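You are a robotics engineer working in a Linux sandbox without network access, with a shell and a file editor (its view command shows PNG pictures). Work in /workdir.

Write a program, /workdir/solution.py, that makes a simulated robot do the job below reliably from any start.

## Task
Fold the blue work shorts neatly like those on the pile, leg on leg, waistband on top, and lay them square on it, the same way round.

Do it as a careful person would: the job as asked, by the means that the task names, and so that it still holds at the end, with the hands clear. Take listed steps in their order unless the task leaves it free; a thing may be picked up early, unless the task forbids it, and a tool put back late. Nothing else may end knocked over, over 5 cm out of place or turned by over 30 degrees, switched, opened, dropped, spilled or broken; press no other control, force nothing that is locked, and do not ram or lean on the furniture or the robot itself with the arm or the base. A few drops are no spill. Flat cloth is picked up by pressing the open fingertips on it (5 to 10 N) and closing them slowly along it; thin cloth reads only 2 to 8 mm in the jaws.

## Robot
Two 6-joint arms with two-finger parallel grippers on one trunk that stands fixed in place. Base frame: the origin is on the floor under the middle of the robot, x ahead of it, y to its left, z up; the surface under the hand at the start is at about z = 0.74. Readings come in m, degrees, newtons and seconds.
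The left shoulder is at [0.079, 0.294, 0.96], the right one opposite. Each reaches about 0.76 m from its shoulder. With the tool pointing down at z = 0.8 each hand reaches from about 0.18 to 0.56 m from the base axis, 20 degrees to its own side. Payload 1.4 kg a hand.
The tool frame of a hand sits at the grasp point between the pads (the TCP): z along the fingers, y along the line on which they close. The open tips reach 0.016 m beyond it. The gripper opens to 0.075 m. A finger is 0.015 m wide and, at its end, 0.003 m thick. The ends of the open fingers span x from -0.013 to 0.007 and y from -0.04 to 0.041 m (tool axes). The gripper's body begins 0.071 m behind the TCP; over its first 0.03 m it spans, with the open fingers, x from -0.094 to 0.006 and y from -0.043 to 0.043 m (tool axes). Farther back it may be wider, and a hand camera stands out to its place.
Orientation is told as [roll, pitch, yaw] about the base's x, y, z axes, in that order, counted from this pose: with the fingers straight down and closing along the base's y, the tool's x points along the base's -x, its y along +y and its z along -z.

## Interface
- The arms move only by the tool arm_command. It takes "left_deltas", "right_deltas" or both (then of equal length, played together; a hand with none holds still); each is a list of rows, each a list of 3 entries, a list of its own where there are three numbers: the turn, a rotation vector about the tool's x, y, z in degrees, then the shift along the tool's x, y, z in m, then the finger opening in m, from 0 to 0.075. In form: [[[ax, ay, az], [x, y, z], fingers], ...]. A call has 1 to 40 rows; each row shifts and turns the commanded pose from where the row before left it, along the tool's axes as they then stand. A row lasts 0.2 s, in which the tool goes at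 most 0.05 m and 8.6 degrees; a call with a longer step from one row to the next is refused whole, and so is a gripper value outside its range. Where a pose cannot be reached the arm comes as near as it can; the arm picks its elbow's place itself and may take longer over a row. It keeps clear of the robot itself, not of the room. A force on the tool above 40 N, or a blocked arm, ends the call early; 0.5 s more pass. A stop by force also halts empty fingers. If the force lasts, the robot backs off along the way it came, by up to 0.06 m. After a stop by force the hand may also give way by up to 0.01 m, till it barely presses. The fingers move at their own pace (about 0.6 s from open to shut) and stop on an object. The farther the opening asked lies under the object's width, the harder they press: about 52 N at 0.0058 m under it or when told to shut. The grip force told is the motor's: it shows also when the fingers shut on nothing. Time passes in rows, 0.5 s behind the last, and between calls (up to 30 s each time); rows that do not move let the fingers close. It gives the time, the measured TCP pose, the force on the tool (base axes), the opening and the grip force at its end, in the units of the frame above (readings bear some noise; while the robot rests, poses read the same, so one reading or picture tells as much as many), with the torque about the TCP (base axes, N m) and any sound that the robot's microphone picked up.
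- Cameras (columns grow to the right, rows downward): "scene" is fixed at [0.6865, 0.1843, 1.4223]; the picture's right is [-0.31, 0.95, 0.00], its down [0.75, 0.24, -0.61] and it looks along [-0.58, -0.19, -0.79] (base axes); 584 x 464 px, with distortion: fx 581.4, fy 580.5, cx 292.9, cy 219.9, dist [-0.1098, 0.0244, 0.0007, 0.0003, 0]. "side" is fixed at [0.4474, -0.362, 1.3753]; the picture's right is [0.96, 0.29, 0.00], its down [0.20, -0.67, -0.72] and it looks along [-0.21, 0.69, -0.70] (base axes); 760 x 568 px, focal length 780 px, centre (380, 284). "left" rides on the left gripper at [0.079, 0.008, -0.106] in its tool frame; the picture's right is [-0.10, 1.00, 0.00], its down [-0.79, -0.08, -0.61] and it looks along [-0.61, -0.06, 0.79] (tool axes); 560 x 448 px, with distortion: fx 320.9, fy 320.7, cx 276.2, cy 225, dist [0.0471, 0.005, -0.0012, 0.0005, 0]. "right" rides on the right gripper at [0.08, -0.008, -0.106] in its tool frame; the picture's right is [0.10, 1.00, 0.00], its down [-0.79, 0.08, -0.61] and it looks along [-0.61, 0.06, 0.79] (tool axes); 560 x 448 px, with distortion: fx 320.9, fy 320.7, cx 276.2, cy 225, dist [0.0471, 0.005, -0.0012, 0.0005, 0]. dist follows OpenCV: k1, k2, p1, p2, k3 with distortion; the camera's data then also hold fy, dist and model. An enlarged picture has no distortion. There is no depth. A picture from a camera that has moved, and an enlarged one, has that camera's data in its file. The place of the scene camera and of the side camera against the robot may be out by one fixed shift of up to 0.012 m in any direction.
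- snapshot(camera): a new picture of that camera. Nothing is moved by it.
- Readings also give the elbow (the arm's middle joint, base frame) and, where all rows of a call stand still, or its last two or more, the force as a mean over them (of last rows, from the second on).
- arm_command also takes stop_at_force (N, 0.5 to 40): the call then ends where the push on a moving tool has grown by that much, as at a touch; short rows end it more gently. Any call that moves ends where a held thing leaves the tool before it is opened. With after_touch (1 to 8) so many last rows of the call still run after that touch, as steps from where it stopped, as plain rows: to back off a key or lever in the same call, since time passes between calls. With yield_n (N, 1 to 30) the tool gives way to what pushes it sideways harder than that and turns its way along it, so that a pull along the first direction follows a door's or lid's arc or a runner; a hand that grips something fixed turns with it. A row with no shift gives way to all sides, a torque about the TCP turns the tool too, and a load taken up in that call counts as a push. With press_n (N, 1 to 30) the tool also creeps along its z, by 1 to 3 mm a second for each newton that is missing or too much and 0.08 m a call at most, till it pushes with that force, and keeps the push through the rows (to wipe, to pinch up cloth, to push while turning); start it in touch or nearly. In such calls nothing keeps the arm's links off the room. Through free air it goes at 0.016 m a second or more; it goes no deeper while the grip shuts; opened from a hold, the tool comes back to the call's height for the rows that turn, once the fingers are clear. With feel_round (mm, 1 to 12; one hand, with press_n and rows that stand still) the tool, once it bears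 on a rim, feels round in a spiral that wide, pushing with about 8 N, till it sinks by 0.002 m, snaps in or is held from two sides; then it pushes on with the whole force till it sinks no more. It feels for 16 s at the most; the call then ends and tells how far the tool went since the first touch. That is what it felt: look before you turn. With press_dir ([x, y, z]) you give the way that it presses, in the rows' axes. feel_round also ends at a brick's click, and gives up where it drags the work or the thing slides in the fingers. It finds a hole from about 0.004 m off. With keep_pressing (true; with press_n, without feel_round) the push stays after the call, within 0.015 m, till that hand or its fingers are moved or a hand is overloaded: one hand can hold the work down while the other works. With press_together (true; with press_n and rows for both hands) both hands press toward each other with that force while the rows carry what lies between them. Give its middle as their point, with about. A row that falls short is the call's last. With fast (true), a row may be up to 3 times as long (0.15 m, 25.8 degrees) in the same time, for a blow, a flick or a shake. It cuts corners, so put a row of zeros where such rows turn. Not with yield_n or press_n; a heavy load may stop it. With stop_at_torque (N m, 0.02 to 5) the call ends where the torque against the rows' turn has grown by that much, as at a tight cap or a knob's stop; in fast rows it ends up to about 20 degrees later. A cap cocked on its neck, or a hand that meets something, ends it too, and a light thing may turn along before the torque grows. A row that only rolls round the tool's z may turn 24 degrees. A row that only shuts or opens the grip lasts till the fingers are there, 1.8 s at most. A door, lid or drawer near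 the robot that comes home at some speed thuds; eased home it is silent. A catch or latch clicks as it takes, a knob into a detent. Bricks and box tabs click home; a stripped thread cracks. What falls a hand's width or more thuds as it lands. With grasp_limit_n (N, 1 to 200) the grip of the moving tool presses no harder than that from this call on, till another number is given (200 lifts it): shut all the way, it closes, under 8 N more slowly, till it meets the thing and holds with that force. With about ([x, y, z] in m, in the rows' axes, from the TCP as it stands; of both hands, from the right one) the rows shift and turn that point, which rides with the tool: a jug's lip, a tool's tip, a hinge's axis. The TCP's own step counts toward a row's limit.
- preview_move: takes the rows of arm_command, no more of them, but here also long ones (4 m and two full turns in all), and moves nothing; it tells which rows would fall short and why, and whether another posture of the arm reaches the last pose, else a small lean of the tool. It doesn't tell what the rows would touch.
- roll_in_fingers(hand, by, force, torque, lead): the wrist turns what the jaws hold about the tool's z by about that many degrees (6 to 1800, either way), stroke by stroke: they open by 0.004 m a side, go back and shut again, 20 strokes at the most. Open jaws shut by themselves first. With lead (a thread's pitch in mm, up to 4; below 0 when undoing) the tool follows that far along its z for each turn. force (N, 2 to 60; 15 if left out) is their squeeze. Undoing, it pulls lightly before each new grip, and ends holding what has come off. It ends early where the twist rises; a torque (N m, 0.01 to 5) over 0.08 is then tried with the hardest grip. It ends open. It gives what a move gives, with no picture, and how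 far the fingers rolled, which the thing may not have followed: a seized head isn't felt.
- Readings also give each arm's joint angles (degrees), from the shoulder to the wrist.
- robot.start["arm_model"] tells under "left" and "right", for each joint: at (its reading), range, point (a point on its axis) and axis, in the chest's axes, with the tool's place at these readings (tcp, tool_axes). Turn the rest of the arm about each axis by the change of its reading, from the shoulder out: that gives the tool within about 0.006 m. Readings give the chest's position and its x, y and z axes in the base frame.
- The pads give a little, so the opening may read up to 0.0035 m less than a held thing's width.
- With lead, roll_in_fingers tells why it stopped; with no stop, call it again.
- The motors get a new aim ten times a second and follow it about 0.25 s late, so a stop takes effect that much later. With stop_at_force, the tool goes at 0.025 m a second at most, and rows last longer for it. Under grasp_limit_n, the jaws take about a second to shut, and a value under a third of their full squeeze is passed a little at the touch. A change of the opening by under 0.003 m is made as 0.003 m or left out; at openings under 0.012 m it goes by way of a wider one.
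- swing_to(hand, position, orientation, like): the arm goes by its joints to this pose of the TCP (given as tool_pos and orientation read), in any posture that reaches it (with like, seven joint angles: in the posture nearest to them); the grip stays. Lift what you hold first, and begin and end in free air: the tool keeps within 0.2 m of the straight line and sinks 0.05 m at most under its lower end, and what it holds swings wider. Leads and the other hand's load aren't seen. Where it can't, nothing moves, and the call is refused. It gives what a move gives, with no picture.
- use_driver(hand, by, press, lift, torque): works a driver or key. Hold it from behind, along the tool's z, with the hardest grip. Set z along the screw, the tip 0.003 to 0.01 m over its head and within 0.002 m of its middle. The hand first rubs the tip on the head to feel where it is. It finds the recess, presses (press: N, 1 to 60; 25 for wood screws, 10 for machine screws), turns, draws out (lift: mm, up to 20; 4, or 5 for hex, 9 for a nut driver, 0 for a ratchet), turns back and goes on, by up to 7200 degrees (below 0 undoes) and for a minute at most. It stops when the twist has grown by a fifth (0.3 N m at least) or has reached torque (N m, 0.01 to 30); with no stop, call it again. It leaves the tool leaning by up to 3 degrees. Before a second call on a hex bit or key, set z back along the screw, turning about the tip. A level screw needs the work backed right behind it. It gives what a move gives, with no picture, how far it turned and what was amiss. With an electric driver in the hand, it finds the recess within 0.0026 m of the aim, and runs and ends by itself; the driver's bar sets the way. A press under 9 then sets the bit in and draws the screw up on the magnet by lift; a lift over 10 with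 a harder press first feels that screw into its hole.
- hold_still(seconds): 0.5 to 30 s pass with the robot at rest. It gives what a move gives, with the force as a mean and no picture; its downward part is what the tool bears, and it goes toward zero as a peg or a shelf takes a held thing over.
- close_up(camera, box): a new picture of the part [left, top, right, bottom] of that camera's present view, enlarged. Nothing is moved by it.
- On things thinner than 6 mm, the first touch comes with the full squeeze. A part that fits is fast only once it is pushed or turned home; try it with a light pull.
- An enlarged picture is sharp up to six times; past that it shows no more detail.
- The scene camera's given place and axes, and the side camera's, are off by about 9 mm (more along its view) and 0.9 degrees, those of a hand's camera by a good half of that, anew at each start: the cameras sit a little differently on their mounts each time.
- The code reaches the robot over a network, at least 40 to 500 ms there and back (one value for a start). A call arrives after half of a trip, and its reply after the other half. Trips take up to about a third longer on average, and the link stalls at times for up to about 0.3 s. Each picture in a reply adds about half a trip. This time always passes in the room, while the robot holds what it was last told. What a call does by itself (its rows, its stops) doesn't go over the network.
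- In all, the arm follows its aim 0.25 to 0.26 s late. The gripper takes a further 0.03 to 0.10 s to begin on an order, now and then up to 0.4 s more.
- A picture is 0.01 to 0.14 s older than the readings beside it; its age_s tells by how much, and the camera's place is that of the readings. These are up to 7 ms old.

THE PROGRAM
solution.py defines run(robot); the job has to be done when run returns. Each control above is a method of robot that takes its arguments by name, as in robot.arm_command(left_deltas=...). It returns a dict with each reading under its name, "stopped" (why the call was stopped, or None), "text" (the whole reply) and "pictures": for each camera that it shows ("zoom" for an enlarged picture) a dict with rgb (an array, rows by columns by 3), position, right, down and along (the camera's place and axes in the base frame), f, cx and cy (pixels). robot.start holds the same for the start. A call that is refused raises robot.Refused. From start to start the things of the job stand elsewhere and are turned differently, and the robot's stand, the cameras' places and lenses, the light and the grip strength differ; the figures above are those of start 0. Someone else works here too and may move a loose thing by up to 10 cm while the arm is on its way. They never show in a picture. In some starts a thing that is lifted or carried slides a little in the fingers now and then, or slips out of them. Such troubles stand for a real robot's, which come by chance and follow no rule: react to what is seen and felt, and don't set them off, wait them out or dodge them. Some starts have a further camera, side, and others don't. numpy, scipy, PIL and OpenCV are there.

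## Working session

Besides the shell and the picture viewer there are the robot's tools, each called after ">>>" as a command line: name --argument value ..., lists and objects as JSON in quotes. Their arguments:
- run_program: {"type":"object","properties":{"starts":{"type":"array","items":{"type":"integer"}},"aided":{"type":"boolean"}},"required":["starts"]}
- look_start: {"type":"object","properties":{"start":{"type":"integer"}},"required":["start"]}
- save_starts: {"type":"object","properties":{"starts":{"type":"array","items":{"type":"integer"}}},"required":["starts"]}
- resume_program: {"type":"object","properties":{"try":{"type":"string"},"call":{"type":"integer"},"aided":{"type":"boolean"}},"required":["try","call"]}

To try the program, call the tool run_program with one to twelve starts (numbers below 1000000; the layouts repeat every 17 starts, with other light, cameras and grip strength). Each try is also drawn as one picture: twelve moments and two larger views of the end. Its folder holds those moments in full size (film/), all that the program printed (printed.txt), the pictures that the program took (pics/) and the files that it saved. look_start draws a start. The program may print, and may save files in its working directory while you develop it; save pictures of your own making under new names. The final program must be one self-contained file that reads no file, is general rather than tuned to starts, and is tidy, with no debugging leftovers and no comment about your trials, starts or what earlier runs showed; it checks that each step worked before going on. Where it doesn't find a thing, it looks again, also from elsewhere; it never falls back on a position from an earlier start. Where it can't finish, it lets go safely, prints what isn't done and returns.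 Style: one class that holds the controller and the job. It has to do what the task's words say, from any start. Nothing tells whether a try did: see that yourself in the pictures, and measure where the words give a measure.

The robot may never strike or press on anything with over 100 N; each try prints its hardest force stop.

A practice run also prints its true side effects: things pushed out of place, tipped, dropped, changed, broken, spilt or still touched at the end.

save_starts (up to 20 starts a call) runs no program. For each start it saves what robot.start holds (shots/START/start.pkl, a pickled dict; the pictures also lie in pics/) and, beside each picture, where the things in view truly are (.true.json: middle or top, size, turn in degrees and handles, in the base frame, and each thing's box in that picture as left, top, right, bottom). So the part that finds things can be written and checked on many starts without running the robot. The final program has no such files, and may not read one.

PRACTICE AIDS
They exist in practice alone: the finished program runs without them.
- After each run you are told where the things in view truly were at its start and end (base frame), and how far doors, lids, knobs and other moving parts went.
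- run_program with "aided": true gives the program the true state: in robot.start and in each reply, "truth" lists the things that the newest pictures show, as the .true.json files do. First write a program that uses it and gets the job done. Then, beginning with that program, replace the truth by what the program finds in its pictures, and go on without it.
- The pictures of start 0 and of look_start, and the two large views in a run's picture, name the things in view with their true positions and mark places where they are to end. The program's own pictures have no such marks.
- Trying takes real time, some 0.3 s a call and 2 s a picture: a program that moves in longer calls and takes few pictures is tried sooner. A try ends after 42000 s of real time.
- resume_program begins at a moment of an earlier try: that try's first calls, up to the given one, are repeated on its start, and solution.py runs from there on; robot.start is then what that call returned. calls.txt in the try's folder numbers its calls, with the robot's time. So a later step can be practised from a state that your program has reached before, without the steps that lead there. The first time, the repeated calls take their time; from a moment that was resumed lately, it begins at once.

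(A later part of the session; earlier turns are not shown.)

>>> run_program --starts '[0,2,7,5,6,11,14,15,4,13,1,8]' --aided true

```text
start 0: the program ran to its end; ended at 166 s after 157 calls; force stops 0; side effects: none; picture: runs/015_start0/film.png
truly, at the start (base frame, m): blue work shorts middle [0.433, 0.09, 0.743], its own corners (two of the hem, then the upper outer ends) [[0.195, 0.407, 0.746], [0.195, -0.227, 0.746], [0.675, -0.108, 0.747], [0.674, 0.285, 0.751]], the middle of its top edge [0.675, 0.09, 0.742], 100% lying open; yellow duster middle [0.342, 0.558, 0.756], its own corners [[0.371, 0.53, 0.743], [0.343, 0.424, 0.741], [0.267, 0.576, 0.766], [0.403, 0.657, 0.741]], 28% lying open; folded blue shorts middle [0.419, -0.413, 0.764], turned -84.0 degrees; folded blue shorts middle [0.424, -0.407, 0.748], turned -87.0 degrees
truly, at the end (base frame, m): blue work shorts middle [0.418, -0.389, 0.781], its own corners (two of the hem, then the upper outer ends) [[0.458, -0.556, 0.774], [0.505, -0.537, 0.769], [0.586, -0.405, 0.758], [0.581, -0.408, 0.787]], the middle of its top edge [0.546, -0.229, 0.792], 32% lying open; folded blue shorts middle [0.419, -0.414, 0.764], turned -84.0 degrees; folded blue shorts middle [0.424, -0.407, 0.748], turned -87.0 degrees; yellow duster middle [0.342, 0.558, 0.756], its own corners [[0.371, 0.53, 0.743], [0.343, 0.424, 0.741], [0.267, 0.576, 0.766], [0.403, 0.657, 0.741]], 28% lying open
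{'STROKES': (0.33, 0.2), 'STROKE_GAP': 0.003, 'WAIST_SPOT': 0.455, 'WAIST_YAW': -5} t=165 hems [ 163 -304] [ 212 -290] waist [ 306 -167] [ 301 -169] neck [285  12] box [ 40 -13] [  22 -296] [ 216 -285] [285  16] top 0.808

start 2: the program ran to its end; ended at 214 s after 135 calls; force stops 0; side effects: none; picture: runs/015_start2/film.png
truly, at the start (base frame, m): blue work shorts middle [0.433, -0.01, 0.743], its own corners (two of the hem, then the upper outer ends) [[0.195, 0.307, 0.746], [0.195, -0.327, 0.746], [0.675, -0.208, 0.747], [0.674, 0.185, 0.751]], the middle of its top edge [0.675, -0.01, 0.742], 100% lying open; folded blue shorts middle [0.365, -0.507, 0.764], turned -89.0 degrees; folded blue shorts middle [0.37, -0.5, 0.748], turned -92.0 degrees
truly, at the end (base frame, m): blue work shorts middle [0.351, -0.477, 0.782], its own corners (two of the hem, then the upper outer ends) [[0.38, -0.638, 0.773], [0.426, -0.63, 0.783], [0.521, -0.492, 0.771], [0.512, -0.514, 0.797]], the middle of its top edge [0.486, -0.325, 0.783], 31% lying open; folded blue shorts middle [0.364, -0.507, 0.764], turned -89.0 degrees; folded blue shorts middle [0.37, -0.5, 0.748], turned -92.0 degrees; yellow duster middle [0.342, 0.458, 0.756], its own corners [[0.371, 0.43, 0.743], [0.343, 0.324, 0.741], [0.268, 0.476, 0.766], [0.403, 0.557, 0.741]], 28% lying open
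{'STROKES': (0.2,), 'STROKE_GAP': 0.003} t=211 hems [ 153 -290] [ 199 -283] waist [ 296 -146] [ 287 -168] neck [264  21] box [21 -7] [  19 -296] [ 290 -169] [261  26] top 0.817

start 7: the program ran to its end; ended at 227 s after 187 calls; force stops 0; side effects: none; picture: runs/015_start7/film.png
truly, at the start (base frame, m): blue work shorts middle [0.433, 0.09, 0.743], its own corners (two of the hem, then the upper outer ends) [[0.195, 0.407, 0.746], [0.195, -0.227, 0.746], [0.675, -0.108, 0.747], [0.674, 0.285, 0.751]], the middle of its top edge [0.675, 0.09, 0.742], 100% lying open; folded blue shorts middle [0.407, -0.406, 0.764], turned -89.0 degrees; folded blue shorts middle [0.412, -0.4, 0.748], turned -91.0 degrees; yellow duster middle [0.342, 0.558, 0.756], its own corners [[0.371, 0.53, 0.743], [0.343, 0.424, 0.741], [0.268, 0.576, 0.766], [0.403, 0.657, 0.741]], 28% lying open
truly, at the end (base frame, m): blue work shorts middle [0.402, -0.385, 0.783], its own corners (two of the hem, then the upper outer ends) [[0.459, -0.555, 0.774], [0.488, -0.541, 0.777], [0.511, -0.413, 0.773], [0.557, -0.436, 0.785]], the middle of its top edge [0.538, -0.242, 0.793], 31% lying open; folded blue shorts middle [0.406, -0.407, 0.764], turned -89.0 degrees; folded blue shorts middle [0.412, -0.4, 0.748], turned -91.0 degrees; yellow duster middle [0.342, 0.558, 0.756], its own corners [[0.371, 0.53, 0.743], [0.343, 0.424, 0.741], [0.268, 0.576, 0.766], [0.403, 0.657, 0.741]], 28% lying open
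{'STROKES': (0.2, 0.33, 0.09), 'STROKE_GAP': 0.003, 'WAIST_SPOT': 0.39, 'WAIST_YAW': -22} t=227 hems [ 189 -307] [ 219 -294] waist [ 244 -166] [ 289 -190] neck [274   4] box [ 22 -16] [  18 -287] [ 219 -294] [271   7] top 0.805

start 5: the program ran to its end; ended at 202 s after 178 calls; force stops 0; side effects: none; picture: runs/015_start5/film.png
truly, at the start (base frame, m): blue work shorts middle [0.433, 0.09, 0.743], its own corners (two of the hem, then the upper outer ends) [[0.195, 0.407, 0.746], [0.195, -0.227, 0.746], [0.675, -0.108, 0.747], [0.674, 0.285, 0.751]], the middle of its top edge [0.675, 0.09, 0.742], 100% lying open; folded blue shorts middle [0.342, -0.403, 0.764], turned -84.0 degrees; folded blue shorts middle [0.347, -0.396, 0.748], turned -87.0 degrees; yellow duster middle [0.342, 0.558, 0.756], its own corners [[0.371, 0.53, 0.743], [0.343, 0.424, 0.741], [0.267, 0.576, 0.766], [0.403, 0.657, 0.741]], 28% lying open
truly, at the end (base frame, m): blue work shorts middle [0.337, -0.386, 0.782], its own corners (two of the hem, then the upper outer ends) [[0.392, -0.557, 0.773], [0.431, -0.529, 0.772], [0.496, -0.425, 0.767], [0.496, -0.437, 0.793]], the middle of its top edge [0.478, -0.244, 0.789], 31% lying open; folded blue shorts middle [0.34, -0.413, 0.764], turned -86.0 degrees; folded blue shorts middle [0.347, -0.396, 0.748], turned -87.0 degrees; yellow duster middle [0.342, 0.558, 0.756], its own corners [[0.371, 0.53, 0.743], [0.343, 0.424, 0.741], [0.267, 0.576, 0.766], [0.403, 0.657, 0.741]], 28% lying open
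{'STROKES': (0.33, 0.2), 'STROKE_GAP': 0.007} t=201 hems [ 181 -306] [ 222 -281] waist [ 294 -181] [ 293 -193] neck [288   0] box [ 38 -14] [  21 -280] [ 222 -281] [288   5] top 0.814

start 6: the program ran to its end; ended at 101 s after 121 calls; force stops 0; side effects: work shorts is still touched; picture: runs/015_start6/film.png
truly, at the start (base frame, m): blue work shorts middle [0.533, 0.09, 0.743], its own corners (two of the hem, then the upper outer ends) [[0.295, 0.407, 0.746], [0.295, -0.227, 0.746], [0.775, -0.108, 0.747], [0.774, 0.285, 0.751]], the middle of its top edge [0.775, 0.09, 0.742], 100% lying open; folded blue shorts middle [0.426, -0.422, 0.764], turned -90.0 degrees; folded blue shorts middle [0.432, -0.416, 0.748], turned -93.0 degrees
truly, at the end (base frame, m): blue work shorts middle [0.522, 0.068, 0.745], its own corners (two of the hem, then the upper outer ends) [[0.299, 0.259, 0.777], [0.295, -0.228, 0.744], [0.774, -0.104, 0.745], [0.731, 0.289, 0.749]], the middle of its top edge [0.767, 0.096, 0.742], 91% lying open; yellow duster middle [0.442, 0.558, 0.756], its own corners [[0.471, 0.53, 0.743], [0.443, 0.424, 0.741], [0.367, 0.576, 0.766], [0.503, 0.657, 0.741]], 28% lying open
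Not done: the left hand gets no hold of the shorts
{'STROKES': (0.2,), 'STROKE_GAP': 0.007, 'WAIST_SPOT': 0.455, 'WAIST_YAW': -5} t=100 hems [ 12 522] [ 8 35] waist [487 160] [444 552] neck [480 360] box [ 24 536] [ 8 35] [487 160] [444 552] top 0.805

start 11: the program ran to its end; ended at 158 s after 143 calls; force stops 0; side effects: none; picture: runs/015_start11/film.png
truly, at the start (base frame, m): blue work shorts middle [0.433, -0.01, 0.743], its own corners (two of the hem, then the upper outer ends) [[0.195, 0.307, 0.746], [0.195, -0.327, 0.746], [0.675, -0.208, 0.747], [0.674, 0.185, 0.751]], the middle of its top edge [0.675, -0.01, 0.742], 100% lying open; yellow duster middle [0.342, 0.458, 0.756], its own corners [[0.371, 0.43, 0.743], [0.343, 0.324, 0.741], [0.268, 0.476, 0.766], [0.403, 0.557, 0.741]], 28% lying open; folded blue shorts middle [0.394, -0.508, 0.764], turned -94.0 degrees; folded blue shorts middle [0.4, -0.502, 0.748], turned -97.0 degrees
truly, at the end (base frame, m): blue work shorts middle [0.388, -0.47, 0.781], its own corners (two of the hem, then the upper outer ends) [[0.404, -0.633, 0.773], [0.482, -0.611, 0.773], [0.553, -0.495, 0.769], [0.551, -0.52, 0.791]], the middle of its top edge [0.528, -0.327, 0.77], 32% lying open; folded blue shorts middle [0.394, -0.508, 0.764], turned -94.0 degrees; folded blue shorts middle [0.4, -0.502, 0.748], turned -97.0 degrees; yellow duster middle [0.342, 0.458, 0.756], its own corners [[0.371, 0.43, 0.743], [0.343, 0.324, 0.741], [0.268, 0.476, 0.766], [0.403, 0.557, 0.741]], 28% lying open
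{'STROKES': (0.33, 0.2), 'STROKE_GAP': 0} t=158 hems [ 158 -282] [ 234 -255] waist [ 297 -134] [ 296 -160] neck [260  31] box [ 19 -11] [  29 -300] [ 234 -255] [260  31] top 0.814

start 14: the program ran to its end; ended at 127 s after 119 calls; force stops 0; side effects: none; picture: runs/015_start14/film.png
truly, at the start (base frame, m): blue work shorts middle [0.433, -0.06, 0.743], its own corners (two of the hem, then the upper outer ends) [[0.195, 0.257, 0.746], [0.195, -0.377, 0.746], [0.675, -0.258, 0.747], [0.674, 0.135, 0.751]], the middle of its top edge [0.675, -0.06, 0.742], 100% lying open; yellow duster middle [0.342, 0.408, 0.756], its own corners [[0.371, 0.38, 0.743], [0.343, 0.274, 0.741], [0.267, 0.426, 0.766], [0.403, 0.507, 0.741]], 28% lying open; folded blue shorts middle [0.383, -0.551, 0.764], turned -85.0 degrees; folded blue shorts middle [0.387, -0.544, 0.748], turned -87.0 degrees
truly, at the end (base frame, m): blue work shorts middle [0.48, -0.069, 0.745], its own corners (two of the hem, then the upper outer ends) [[0.37, -0.295, 0.79], [0.316, -0.31, 0.744], [0.717, -0.022, 0.742], [0.718, -0.026, 0.763]], the middle of its top edge [0.648, 0.144, 0.765], 53% lying open; yellow duster middle [0.342, 0.408, 0.756], its own corners [[0.371, 0.38, 0.743], [0.343, 0.274, 0.741], [0.267, 0.426, 0.766], [0.403, 0.507, 0.741]], 28% lying open; red sealant bottle middle [0.203, 0.594, 0.775], turned 22.0 degrees; folded blue shorts middle [0.383, -0.551, 0.764], turned -85.0 degrees; folded blue shorts middle [0.387, -0.544, 0.748], turned -87.0 degrees; purple threadlocker bottle middle [0.203, 0.652, 0.775], turned 22.0 degrees
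Not done: the shorts or the pile don't lie as they should
{'STROKES': (0.2,), 'STROKE_GAP': 0, 'WAIST_SPOT': 0.455, 'WAIST_YAW': -5} t=126 hems [148  98] [93 87] waist [518 339] [518 335] neck [464 511] box [ 14 359] [93 87] [521 336] [465 513] top 0.790

start 15: the program ran to its end; ended at 137 s after 95 calls; force stops 0; side effects: none; picture: runs/015_start15/film.png
truly, at the start (base frame, m): blue work shorts middle [0.433, -0.01, 0.743], its own corners (two of the hem, then the upper outer ends) [[0.195, 0.307, 0.746], [0.195, -0.327, 0.746], [0.675, -0.208, 0.747], [0.674, 0.185, 0.751]], the middle of its top edge [0.675, -0.01, 0.742], 100% lying open; yellow duster middle [0.342, 0.458, 0.756], its own corners [[0.371, 0.43, 0.743], [0.343, 0.324, 0.741], [0.268, 0.476, 0.766], [0.403, 0.557, 0.741]], 28% lying open; folded blue shorts middle [0.33, -0.514, 0.764], turned -93.0 degrees; folded blue shorts middle [0.336, -0.509, 0.748], turned -96.0 degrees
truly, at the end (base frame, m): blue work shorts middle [0.446, -0.106, 0.746], its own corners (two of the hem, then the upper outer ends) [[0.296, -0.237, 0.76], [0.246, -0.31, 0.743], [0.687, -0.088, 0.744], [0.689, -0.116, 0.76]], the middle of its top edge [0.646, 0.073, 0.767], 49% lying open; yellow duster middle [0.342, 0.458, 0.756], its own corners [[0.371, 0.43, 0.743], [0.343, 0.324, 0.741], [0.268, 0.476, 0.766], [0.403, 0.557, 0.741]], 28% lying open; folded blue shorts middle [0.33, -0.514, 0.764], turned -93.0 degrees; folded blue shorts middle [0.336, -0.509, 0.748], turned -96.0 degrees; red sealant bottle middle [0.203, 0.644, 0.775], turned 22.0 degrees
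Not done: the shorts or the pile don't lie as they should
{'STROKES': (0.2, 0.33, 0.09), 'STROKE_GAP': 0.005, 'WAIST_SPOT': 0.39, 'WAIST_YAW': -22} t=134 hems [ 91 116] [44 41] waist [473 286] [477 258] neck [424 444] box [-26 316] [44 41] [477 258] [422 451] top 0.778

start 4: the program ran to its end; ended at 189 s after 147 calls; force stops 0; side effects: none; picture: runs/015_start4/film.png
truly, at the start (base frame, m): blue work shorts middle [0.433, -0.11, 0.743], its own corners (two of the hem, then the upper outer ends) [[0.195, 0.207, 0.746], [0.195, -0.427, 0.746], [0.675, -0.308, 0.747], [0.674, 0.085, 0.751]], the middle of its top edge [0.675, -0.11, 0.742], 100% lying open; yellow duster middle [0.342, 0.358, 0.756], its own corners [[0.371, 0.33, 0.743], [0.343, 0.224, 0.741], [0.268, 0.376, 0.766], [0.403, 0.457, 0.741]], 28% lying open; folded blue shorts middle [0.406, -0.617, 0.764], turned -92.0 degrees; folded blue shorts middle [0.411, -0.611, 0.748], turned -94.0 degrees
truly, at the end (base frame, m): blue work shorts middle [0.366, -0.566, 0.782], its own corners (two of the hem, then the upper outer ends) [[0.446, -0.705, 0.773], [0.468, -0.72, 0.777], [0.522, -0.568, 0.774], [0.527, -0.592, 0.787]], the middle of its top edge [0.484, -0.415, 0.758], 30% lying open; folded blue shorts middle [0.406, -0.617, 0.764], turned -92.0 degrees; folded blue shorts middle [0.411, -0.611, 0.748], turned -94.0 degrees; yellow duster middle [0.342, 0.358, 0.756], its own corners [[0.371, 0.33, 0.743], [0.343, 0.224, 0.741], [0.268, 0.376, 0.766], [0.403, 0.457, 0.741]], 28% lying open; red sealant bottle middle [0.203, 0.544, 0.775], turned 22.0 degrees; black caddy middle [0.385, 0.66, 0.753], turned 0.0 degrees; purple threadlocker bottle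 middle [0.203, 0.602, 0.775], turned 22.0 degrees; yellow oil bottle middle [0.203, 0.66, 0.779], turned 22.0 degrees
{'STROKES': (0.33, 0.2), 'STROKE_GAP': 0.004, 'TOW': -120, 'WAIST_SPOT': 0.455, 'WAIST_YAW': -5} t=188 hems [ 182 -245] [ 205 -259] waist [ 253 -105] [ 259 -129] neck [210  46] box [-21 -10] [  11 -281] [ 205 -259] [206  50] top 0.827

start 13: the program ran to its end; ended at 169 s after 140 calls; force stops 0; side effects: none; picture: runs/015_start13/film.png
truly, at the start (base frame, m): blue work shorts middle [0.483, -0.11, 0.743], its own corners (two of the hem, then the upper outer ends) [[0.245, 0.207, 0.746], [0.245, -0.427, 0.746], [0.725, -0.308, 0.747], [0.724, 0.085, 0.751]], the middle of its top edge [0.725, -0.11, 0.742], 100% lying open; yellow duster middle [0.392, 0.358, 0.756], its own corners [[0.421, 0.33, 0.743], [0.393, 0.224, 0.741], [0.318, 0.376, 0.766], [0.453, 0.457, 0.741]], 28% lying open
truly, at the end (base frame, m): blue work shorts middle [0.375, -0.565, 0.779], its own corners (two of the hem, then the upper outer ends) [[0.439, -0.686, 0.773], [0.487, -0.686, 0.781], [0.552, -0.563, 0.774], [0.544, -0.582, 0.789]], the middle of its top edge [0.488, -0.399, 0.756], 31% lying open; folded blue shorts middle [0.425, -0.615, 0.764], turned -86.0 degrees; yellow duster middle [0.392, 0.358, 0.756], its own corners [[0.421, 0.33, 0.743], [0.393, 0.224, 0.741], [0.318, 0.376, 0.766], [0.453, 0.457, 0.741]], 28% lying open; folded blue shorts middle [0.43, -0.609, 0.748], turned -89.0 degrees
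{'STROKES': (0.2,), 'STROKE_GAP': 0.002, 'TOW': -100, 'WAIST_SPOT': 0.39, 'WAIST_YAW': -22} t=168 hems [ 148 -230] [ 196 -234] waist [ 269 -115] [ 260 -134] neck [217  53] box [-43 -10] [   7 -284] [ 196 -234] [217  53] top 0.805

start 1: the program ran to its end; ended at 202 s after 146 calls; force stops 0; side effects: none; picture: runs/015_start1/film.png
truly, at the start (base frame, m): blue work shorts middle [0.433, -0.11, 0.743], its own corners (two of the hem, then the upper outer ends) [[0.195, 0.207, 0.746], [0.195, -0.427, 0.746], [0.675, -0.308, 0.747], [0.674, 0.085, 0.751]], the middle of its top edge [0.675, -0.11, 0.742], 100% lying open; yellow duster middle [0.342, 0.358, 0.756], its own corners [[0.371, 0.33, 0.743], [0.343, 0.224, 0.741], [0.268, 0.376, 0.766], [0.403, 0.457, 0.741]], 28% lying open; folded blue shorts middle [0.328, -0.615, 0.764], turned -89.0 degrees; folded blue shorts middle [0.333, -0.609, 0.748], turned -91.0 degrees
truly, at the end (base frame, m): blue work shorts middle [0.311, -0.578, 0.782], its own corners (two of the hem, then the upper outer ends) [[0.375, -0.743, 0.776], [0.388, -0.733, 0.786], [0.481, -0.614, 0.772], [0.461, -0.626, 0.797]], the middle of its top edge [0.464, -0.443, 0.795], 32% lying open; folded blue shorts middle [0.328, -0.615, 0.764], turned -89.0 degrees; folded blue shorts middle [0.333, -0.609, 0.748], turned -91.0 degrees; yellow duster middle [0.342, 0.358, 0.756], its own corners [[0.371, 0.33, 0.743], [0.343, 0.224, 0.741], [0.268, 0.376, 0.766], [0.403, 0.457, 0.741]], 28% lying open; red sealant bottle middle [0.203, 0.544, 0.775], turned 22.0 degrees; black caddy middle [0.385, 0.66, 0.753], turned 0.0 degrees; purple threadlocker bottle middle [0.203, 0.602, 0.775], turned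 22.0 degrees; yellow oil bottle middle [0.203, 0.66, 0.779], turned 22.0 degrees
{'STROKES': (0.33, 0.2), 'STROKE_GAP': 0.002, 'TOW': -135} t=200 hems [ 184 -287] [ 197 -278] waist [ 292 -160] [ 272 -172] neck [278  11] box [10 -6] [  16 -286] [ 197 -278] [278  19] top 0.811

start 8: the program ran to its end; ended at 289 s after 168 calls; force stops 0; side effects: none; picture: runs/015_start8/film.png
truly, at the start (base frame, m): blue work shorts middle [0.433, 0.04, 0.743], its own corners (two of the hem, then the upper outer ends) [[0.195, 0.357, 0.746], [0.195, -0.277, 0.746], [0.675, -0.158, 0.747], [0.674, 0.235, 0.751]], the middle of its top edge [0.675, 0.04, 0.742], 100% lying open; yellow duster middle [0.342, 0.508, 0.756], its own corners [[0.371, 0.48, 0.743], [0.343, 0.374, 0.741], [0.268, 0.526, 0.766], [0.403, 0.607, 0.741]], 28% lying open; folded blue shorts middle [0.416, -0.457, 0.764], turned -93.0 degrees; folded blue shorts middle [0.422, -0.451, 0.748], turned -95.0 degrees
truly, at the end (base frame, m): blue work shorts middle [0.409, -0.438, 0.784], its own corners (two of the hem, then the upper outer ends) [[0.438, -0.628, 0.773], [0.486, -0.593, 0.772], [0.493, -0.468, 0.774], [0.565, -0.491, 0.78]], the middle of its top edge [0.544, -0.301, 0.793], 31% lying open; folded blue shorts middle [0.415, -0.457, 0.764], turned -93.0 degrees; folded blue shorts middle [0.422, -0.451, 0.748], turned -95.0 degrees; yellow duster middle [0.342, 0.508, 0.756], its own corners [[0.371, 0.48, 0.743], [0.343, 0.374, 0.741], [0.268, 0.526, 0.766], [0.403, 0.607, 0.741]], 28% lying open
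{'STROKES': (0.2, 0.33, 0.09), 'STROKE_GAP': 0} t=285 hems [ 171 -328] [ 217 -291] waist [ 217 -165] [ 291 -185] neck [260   4] box [ 21 -17] [  27 -301] [ 217 -291] [260   4] top 0.819
```

```bash
cd /workdir && ls && ls runs | tail -15 && wc -l src/*.py dev/*.py && cat src/a_geometry.py
```

```text
dev
pics
runs
shots
solution.py
src
start0
tmp
tools_mont.py
013_start6
013_start7
013_start9
015_start0
015_start1
015_start11
015_start13
015_start14
015_start15
015_start2
015_start4
015_start5
015_start6
015_start7
015_start8
   361 src/a_geometry.py
   257 src/b_control.py
   326 src/c_job.py
     7 dev/build.py
    32 dev/calib_an.py
    19 dev/cam.py
    87 dev/core.py
    73 dev/ctl.py
    27 dev/ctl2.py
    19 dev/e1.py
    20 dev/e2.py
    45 dev/e3.py
    33 dev/e4.py
    57 dev/e5.py
    18 dev/e6.py
    67 dev/e7.py
    15 dev/e8.py
    34 dev/fake.py
    36 dev/fake2.py
    60 dev/fake3.py
    20 dev/fitc.py
    47 dev/fitc2.py
    19 dev/fitc3.py
    38 dev/kin.py
    69 dev/kin2.py
    80 dev/lib0.py
   108 dev/lib1.py
    12 dev/lp.py
     6 dev/mk.py
    14 dev/mont.py
    16 dev/orth.py
    31 dev/plans.py
    19 dev/plans2.py
    74 dev/spy.py
     8 dev/v1.py
    19 dev/vis1.py
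    83 dev/vis2.py
  2256 total
"""Fold the work shorts leg on leg, then across, and lay them square on the pile.

A hand's state is [x, y, z of the fingertips, yaw, lean across the jaws, lean along them].
A pose on the table is [x, y, heading]. Lengths are in m, angles in degrees.
"""
from types import SimpleNamespace

import cv2
import numpy as np
from scipy.linalg import block_diag
from scipy.optimize import least_squares
from scipy.spatial import cKDTree
from scipy.spatial.transform import Rotation as Rot

HANDS = ("left", "right")
LEFT, RIGHT = 0, 1
BOTH = (LEFT, RIGHT)
FIXED = ("scene", "side")
OPEN = 0.075
TABLE = 0.742  # top of one layer of cloth on the table
PILE_TOP = 0.772
# Heights at which a camera sees a thing's outline: on the near side, and on the far side.
HALVED_EDGES = (0.743, 0.748)
PILE_EDGES = (0.744, 0.767)

# Outlines, clockwise: along from the hems to the waistband, and to the left of the centre seam.
HALF = np.array([
    [0.19, 0], [0.186, 0.009], [0.168, 0.017], [0, 0.0355], [0, 0.317], [0.168, 0.303],
    [0.19, 0.288], [0.225, 0.286], [0.265, 0.277], [0.325, 0.259], [0.365, 0.243],
    [0.405, 0.223], [0.443, 0.199], [0.48, 0.199], [0.48, 0]])
SPREAD = np.r_[HALF, HALF[-2:0:-1] * [1, -1]]
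HALVED = HALF[::-1] * [1, -1]
CROSS = 0.2  # where the second fold runs
# A folded pair, from the corner where its two folds meet.
FOLDED = np.array([
    [0, 0], [0.278, 0], [0.278, -0.199], [0.241, -0.199], [0.202, -0.224], [0.202, -0.317],
    [0.034, -0.303], [0.012, -0.288], [0, -0.287]])
FOLDED_MIDDLE = np.array([0.12, -0.14])

# States of both hands from which the table is first looked at.
SURVEY = np.array([
    [[0.31, 0.28, 0.93, 34, -27, -15], [0.34, -0.27, 1.04, 100, -28, 5]],
    [[0.28, 0.02, 0.96, 45, -19, 6], [0.37, -0.44, 0.93, 49, 14, 34]],
    [[0.30, 0.02, 0.92, -94, 19, 0], [0.30, -0.42, 1.0, -60, 0, 12]],
    [[0.32, 0.45, 0.95, -32, -12, 20], [0.32, 0.0, 0.93, -48, 15, 10]],
    [[0.43, 0.37, 1.0, -78, 8, 24], [0.37, -0.38, 0.98, 49, 10, 30]]])
# The way of a held edge over the centre seam: across and up, in shares of its distance from it.
ARC = np.array([[0.62, 0.62], [0.35, 0.86], [0.03, 1], [-0.17, 0.88], [-0.45, 0.66],
                [-0.74, 0.43], [-0.92, 0.23], [-0.99, 0.07]])
# The way of the held cross fold down to the pile: along it from its near edge, and above it.
LAY = np.array([[0.32, 0.265], [0.27, 0.22], [0.22, 0.17], [0.16, 0.12], [0.105, 0.072],
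                [0.062, 0.04], [0.03, 0.02]])

# The robot's shape, as balls [x, y, z, radius] on upper arm, forearm, wrist and hand.
DOWN = np.diag([-1.0, 1.0, -1.0])
TIPS = np.array([-0.003, 0, 0.016])
SHOULDERS = np.array([[0.06, 0.3, 0.96], [0.06, -0.3, 0.96]])
ARM_BALLS = np.array([
    [0, 0, 0.255, 0.055], [-0.007, 0, 0.157, 0.052], [-0.049, 0, 0.03, 0.081],
    [-0.034, 0, 0.125, 0.036], [-0.014, 0, 0.192, 0.037], [0, 0, 0.253, 0.052],
    [-0.066, 0, 0.074, 0.037], [0.025, 0, 0.076, 0.025]])
HAND_BALLS = np.array([
    [-0.045, 0, -0.155, 0.034], [-0.043, 0, -0.198, 0.031], [-0.084, 0.051, -0.062, 0.014],
    [-0.084, -0.051, -0.062, 0.014], [-0.015, 0.035, -0.09, 0.016], [-0.015, -0.035, -0.09, 0.016],
    [0.097, 0, -0.12, 0.008], [0.048, 0, -0.125, 0.01], [0.08, 0, -0.108, 0.02],
    [-0.05, 0, -0.06, 0.015], [0, 0.04, -0.012, 0.01], [0, -0.04, -0.012, 0.01]])
BALLS = np.r_[ARM_BALLS, HAND_BALLS]
BALL_LINK = np.array([0, 0, 1, 1, 1, 1, 2, 2] + [3] * len(HAND_BALLS))
MARGIN = 0.02

# Spread of the errors that the survey measures.
JOINT_SIGMA = np.radians([0.7, 0.7, 0.7, 3.5, 3.5, 3.5])
SHIFT_SIGMA = 0.005
MOUNT_SIGMA = np.radians(0.6)
FIXED_SIGMA = np.array([0.012, 0.012, 0.012, 0.007, 0.007, 0.007])
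UNKNOWNS = 36  # twelve for each arm and six for each fixed camera


def unit(angle):
    return np.array([np.cos(np.radians(angle)), np.sin(np.radians(angle))])


def heading(vector):
    return np.degrees(np.arctan2(vector[..., 1], vector[..., 0]))


def place(pose, points):
    """Points of a thing that lies at pose, in base coordinates."""
    return np.asarray(points, float) @ [unit(pose[2]), unit(pose[2] + 90)] + pose[:2]


def local(pose, points):
    """The inverse of place."""
    return (np.asarray(points)[..., :2] - pose[:2]) @ np.c_[unit(pose[2]), unit(pose[2] + 90)]


def half_width(along):
    return np.interp(along, *HALF[4:-1].T)


def trace(outline, step=0.004):
    """Evenly spaced points on an outline, and their outward normals."""
    points, normals = [], []
    for a, b in zip(outline, np.roll(outline, -1, 0)):
        length = np.linalg.norm(b - a)
        n = int(np.ceil(length / step))
        points.append(a + np.outer((np.arange(n) + 0.5) / n, b - a))
        normals.append(np.tile([a[1] - b[1], b[0] - a[0]], (n, 1)) / length)
    return np.concatenate(points), np.concatenate(normals)


def raised(states, height):
    return states + height * np.array([0, 0, 1, 0, 0, 0])


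def rotation(vectors):
    return Rot.from_rotvec(vectors.reshape(-1, 3)).as_matrix().reshape(vectors.shape + (3,))


def tool_axes(states):
    angles = states[..., 3:].reshape(-1, 3) * [1, 1, -1]
    axes = Rot.from_euler("ZXY", angles, degrees=True).as_matrix() @ DOWN
    return axes.reshape(states.shape[:-1] + (3, 3))


def state_of(tips, axes):
    return np.r_[tips, Rot.from_matrix(axes @ DOWN).as_euler("ZXY", degrees=True) * [1, 1, -1]]


def box_distance(offsets, half_sizes):
    outside = np.abs(offsets) - half_sizes
    return np.linalg.norm(np.maximum(outside, 0), axis=-1) + np.minimum(outside.max(-1), 0)


def linkage(hand, tips, axes):
    """Inverse kinematics: origins and axes of the links, and the room left in each joint."""
    upper, fore, neck = 0.264, 0.2522, 0.074
    up = np.array([0, 0, 1.0])
    tcp = tips - axes @ TIPS
    wrist = tcp - axes @ [0.0434, 0, 0.1665] - SHOULDERS[hand]
    azimuth = np.arctan2(wrist[..., 1], wrist[..., 0])
    out = np.stack([np.cos(azimuth), np.sin(azimuth), 0 * azimuth], -1)
    side = np.cross(up, out)
    fingers = axes[..., 2]
    pitch = np.arctan2((fingers * out).sum(-1), fingers[..., 2]) % (2 * np.pi)
    far = (wrist * out).sum(-1) - 0.02 - neck * np.sin(pitch)
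    high = wrist[..., 2] - neck * np.cos(pitch)
    span = np.hypot(far, high)
    bend = np.arccos(np.clip((span ** 2 - upper ** 2 - fore ** 2) / (2 * upper * fore), -1, 1))
    lift = np.arctan2(far, high) - np.arctan2(fore * np.sin(bend), upper + fore * np.cos(bend))
    origins, frames = [SHOULDERS[hand] + 0.02 * out], []
    for angle, length in ((lift, upper), (lift + bend, fore), (pitch, neck)):
        along = np.sin(angle)[..., None] * out + np.cos(angle)[..., None] * up
        frames.append(np.stack([np.cross(side, along), side, along], -1))
        origins.append(origins[-1] + length * along)
    elbow = np.degrees(bend) + 13.77
    nod = np.degrees(pitch - lift) - elbow
    sway = np.degrees(np.arcsin(np.clip((fingers * side).sum(-1), -1, 1)))
    roll = heading(np.einsum("...i,...ij->...j", frames[2][..., 0], axes))
    room = np.stack([125 - np.abs(np.degrees(azimuth)), np.degrees(lift) + 70, 170 - elbow,
                     89 - np.abs(nod), 87 - np.abs(sway), 120 - np.abs(roll)], -1)
    return SimpleNamespace(
        origins=np.stack(origins[:3] + [tcp], -2), frames=np.stack(frames + [axes], -3),
        pivots=np.stack([SHOULDERS[hand] + 0 * out] + origins + origins[3:], -2),
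        hinges=np.stack([up + 0 * out, side, side, side, frames[2][..., 0], fingers], -2),
        room=np.concatenate([0.003 * room, 0.523 - span[..., None]], -1))


def jacobian(hand, tips, axes):
    """Turn and shift of the fingertips for each radian of each joint."""
    arm = linkage(hand, tips, axes)
    shift = np.cross(arm.hinges, tips[..., None, :] - arm.pivots)
    return np.concatenate([arm.hinges, shift], -1).swapaxes(-1, -2)


def trunk_distance(centres):
    """Distance from the robot's platform and from the feet of its arms."""
    platform = box_distance(centres - [-0.2, 0, 0.834], [0.362, 0.427, 0.04])
    foot = np.abs(centres - [0.06, 0, 0.92]) - [0, 0.3, 0.06]
    foot[..., 2] = np.maximum(foot[..., 2], 0)
    return np.minimum(platform, np.linalg.norm(foot, axis=-1) - 0.065)


def project(view, points):
    """Pixels at which a camera sees these points; far outside where it can't see them."""
    seen = (points - view.centre) @ view.axes.T
    flat = seen[:, :2] / np.maximum(seen[:, 2:], 1e-3)
    x, y = flat.T
    r2 = x * x + y * y
    k1, k2, p1, p2, k3 = view.distortion
    bent = flat * (1 + r2 * (k1 + r2 * (k2 + r2 * k3)))[:, None]
    bent += np.c_[2 * p1 * x * y + p2 * (r2 + 2 * x * x), p1 * (r2 + 2 * y * y) + 2 * p2 * x * y]
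    pixels = bent * np.diag(view.lens)[:2] + view.lens[:2, 2]
    pixels[(seen[:, 2] < 0.01) | (r2 > 2.5)] = -1e4
    return pixels


def rays_at(view, pixels):
    """Directions, in the camera's axes, of these pixels."""
    if not len(pixels):
        return np.zeros((0, 3))
    flat = cv2.undistortPoints(pixels.reshape(-1, 1, 2), view.lens, view.distortion)[:, 0]
    return np.c_[flat, np.ones(len(flat))]


def look_up(mask, pixels):
    column, row = np.round(pixels).astype(int).T
    inside = (column >= 0) & (row >= 0) & (column < mask.shape[1]) & (row < mask.shape[0])
    return inside & mask[np.clip(row, 0, mask.shape[0] - 1), np.clip(column, 0, mask.shape[1] - 1)]


def blueness(image):
    return (image[..., 2] - image[..., 0]) / (image[..., 2] + image[..., 0] + 10)


def make_view(picture):
    """A picture's camera, where it shows blue cloth and bare table, and the edges between them."""
    image = cv2.GaussianBlur(picture["rgb"], (0, 0), 0.9).astype(np.float32)
    blue, bright = blueness(image), image.max(2)
    green = (image[..., 1] - image[..., 2]) / (image[..., 1] + image[..., 2] + 10)
    cloth = (blue > 0.11) & (green < -0.03)
    wood = (blue < -0.1) & (image[..., 0] > image[..., 1])
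    if wood.any():
        wood &= bright > 0.42 * np.percentile(bright[wood], 70)
    view = SimpleNamespace(
        lens=np.array([[picture["f"], 0, picture["cx"]],
                       [0, picture.get("fy", picture["f"]), picture["cy"]], [0, 0, 1.0]]),
        distortion=np.array(picture.get("dist", np.zeros(5)), float),
        axes=np.array([picture["right"], picture["down"], picture["along"]]),
        centre=np.array(picture["position"], float),
        cloth=cloth, wood=wood, bright=bright, rgb=picture["rgb"])
    solid = (blue > 0) & (cv2.dilate(cloth.astype(np.uint8), np.ones((5, 5))) > 0)
    solid = cv2.morphologyEx(solid.astype(np.uint8), cv2.MORPH_OPEN, np.ones((3, 3)))
    rim = solid > cv2.erode(solid, cv2.getStructuringElement(cv2.MORPH_CROSS, (3, 3)))
    slope_y, slope_x = np.gradient(cv2.GaussianBlur(solid.astype(np.float32), (0, 0), 2.5))
    normals = -np.c_[slope_x[rim], slope_y[rim]]
    normals /= np.linalg.norm(normals, axis=1, keepdims=True) + 1e-9
    pixels = np.argwhere(rim)[:, ::-1] + 0.5 * normals
    clean = look_up(wood, pixels + 4 * normals) & look_up(cloth, pixels - 4 * normals)
    pixels, normals = pixels[clean][::3], normals[clean][::3]
    view.edges = rays_at(view, pixels)
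    view.beside = rays_at(view, pixels + np.c_[normals[:, 1], -normals[:, 0]])
    return view


def nudged(view, error):
    """The view with its camera turned about its pivot by error[:3] and shifted by error[3:]."""
    turn = rotation(error[:3])
    centre = view.pivot + turn @ (view.centre - view.pivot) + error[3:]
    changes = dict(axes=view.axes @ turn.T, centre=centre, pivot=view.pivot + error[3:])
    return SimpleNamespace(**{**vars(view), **changes})


def on_level(view, rays, height):
    """Where rays meet a level, and how deep in the view that is."""
    rays = rays @ view.axes
    depth = (height - view.centre[2]) / np.minimum(rays[:, 2], -0.05)
    return view.centre[:2] + rays[:, :2] * depth[:, None], depth


def search(views, outline, height, headings, leftmost=0.7):
    """The pose at which an outline best covers cloth that has bare table around it."""
    cell = 0.008
    xs, ys = np.arange(0, 1, cell), np.arange(-1.1, leftmost + 0.08, cell)
    grid = np.stack(np.meshgrid(xs, ys, [height], indexing="ij"), -1).reshape(-1, 3)
    votes = np.zeros(len(grid), np.float32)
    for view in views:
        pixels = project(view, grid)
        votes += look_up(view.cloth, pixels).astype(int) - look_up(view.wood, pixels)
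    votes = np.clip(votes, -1, 1).reshape(len(xs), len(ys))
    found = []
    for angle in headings:
        corners = place([0, 0, angle], outline)
        origin = corners.min(0) - 5 * cell
        corners = np.round((corners - origin) / cell).astype(np.int32)
        shape = cv2.fillPoly(np.zeros(corners.max(0) + 6, np.float32), [corners[:, ::-1]], 1)
        shape = 3 * shape - 2 * cv2.dilate(shape, np.ones((9, 9)))
        scores = cv2.matchTemplate(votes, shape, cv2.TM_CCORR)
        i, j = np.unravel_index(scores.argmax(), scores.shape)
        found.append((scores[i, j], xs[i] - origin[0], ys[j] - origin[1], angle))
    return np.array(max(found)[1:])


def fit(views, outline, pose, heights=(TABLE, TABLE), part=None, doubt=(0.05, 10), learn=False):
    """Match an outline, or a part of it, with the edges in the views.

    heights are those of the edges that face a camera and of those that face away. With learn,
    the errors of arms and cameras are found too. The result has the pose, these errors, the
    share of the outline that was seen, and the share that lies on bare table instead of cloth.
    """
    points, normals = trace(outline)
    if part is not None:
        keep = part(points)
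        points, normals = points[keep], normals[keep]
    tree = cKDTree(np.c_[points, 0.06 * normals])
    spread = np.array([doubt[0], doubt[0], doubt[1]])
    shared = 3 + UNKNOWNS * learn
    x = np.zeros(shared + 6 * len(views))
    steps = np.r_[1e-4, 1e-4, 0.01, np.full(6, 1e-4)]

    def lay(view, rays, height, change):
        ground, depth = on_level(nudged(view, change[3:]), rays, height)
        return local(pose + change[:3], ground), depth

    gates = np.array([0.06, 0.04, 0.025, 0.015, 0.01, 0.007])
    for gate in np.repeat(gates[gates <= max(1.3 * doubt[0], 0.025)], 2):
        hessian, gradient, matched, settled = np.eye(len(x)), x.copy(), [np.ones((1, 2))], []
        for i, view in enumerate(views):
            basis = np.zeros((9, len(x)))
            basis[:3, :3] = np.diag(spread)
            basis[3:, 3:shared] = view.errors[:, :shared - 3]
            basis[3:, shared + 6 * i:shared + 6 * i + 6] = np.diag(view.noise)
            change = basis @ x
            settled.append(nudged(view, change[3:]))
            edges, depth = lay(view, view.edges, heights[0], change)
            tangent = lay(view, view.beside, heights[0], change)[0] - edges
            outward = tangent[:, ::-1] * [1, -1]
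            outward /= np.linalg.norm(outward, axis=1, keepdims=True) + 1e-12
            sight = edges - local(pose + change[:3], view.centre)
            height = np.where((outward * sight).sum(1) < 0, *heights)
            edges = lay(view, view.edges, height, change)[0]
            near = tree.query(np.c_[edges, 0.06 * outward])[1]
            good = np.linalg.norm(edges - points[near], axis=1) < gate + 0.002
            good &= ((outward * normals[near]).sum(1) > 0.5) & (depth < 1.2)
            near, depth = near[good], depth[good]
            laid = [lay(view, view.edges[good], height[good], change + step)[0]
                    for step in np.r_[[np.zeros(9)], np.diag(steps)]]
            gaps = ((np.array(laid) - points[near]) * normals[near]).sum(-1)
            slope = (gaps[1:] - gaps[0]).T / steps @ basis
            weight = 150 * depth / view.lens[0, 0] / (0.0015 + 0.003 * depth) ** 2
            weight /= 1 + (3 * gaps[0] / gate) ** 2
            hessian += slope.T @ (slope * weight[:, None])
            gradient += slope.T @ (weight * gaps[0])
            matched.append(edges[good])
        x -= np.linalg.solve(hessian, gradient)
    pose = pose + spread * x[:3]
    seen = (cKDTree(np.concatenate(matched)).query(points)[0] < 0.008).mean()
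    inner = np.c_[place(pose, points - 0.015 * normals), np.full(len(points), heights[1])]
    bare = max(look_up(view.wood, project(view, inner)).mean() for view in settled)
    return SimpleNamespace(pose=pose, errors=x[3:shared], seen=seen, bare=bare)


def without(view, points):
    """The view without the edges whose rays pass near these points."""
    rays = view.edges @ view.axes
    rays /= np.linalg.norm(rays, axis=1, keepdims=True)
    passing = np.linalg.norm(np.cross(rays[:, None], points - view.centre), axis=-1)
    keep = passing.min(1, initial=1) > 0.045
    view.edges, view.beside = view.edges[keep], view.beside[keep]
    return view


def towed(pose, point, shift):
    """Where a folded pair comes to lie when one point of it is pulled by a small shift."""
    here = place(pose, point)
    lever = here - place(pose, FOLDED_MIDDLE)
    turn = (lever[0] * shift[1] - lever[1] * shift[0]) / (lever @ lever + 0.01)
    angle = pose[2] + np.degrees(turn)
    return np.r_[here + shift - place([0, 0, angle], point), angle]
```

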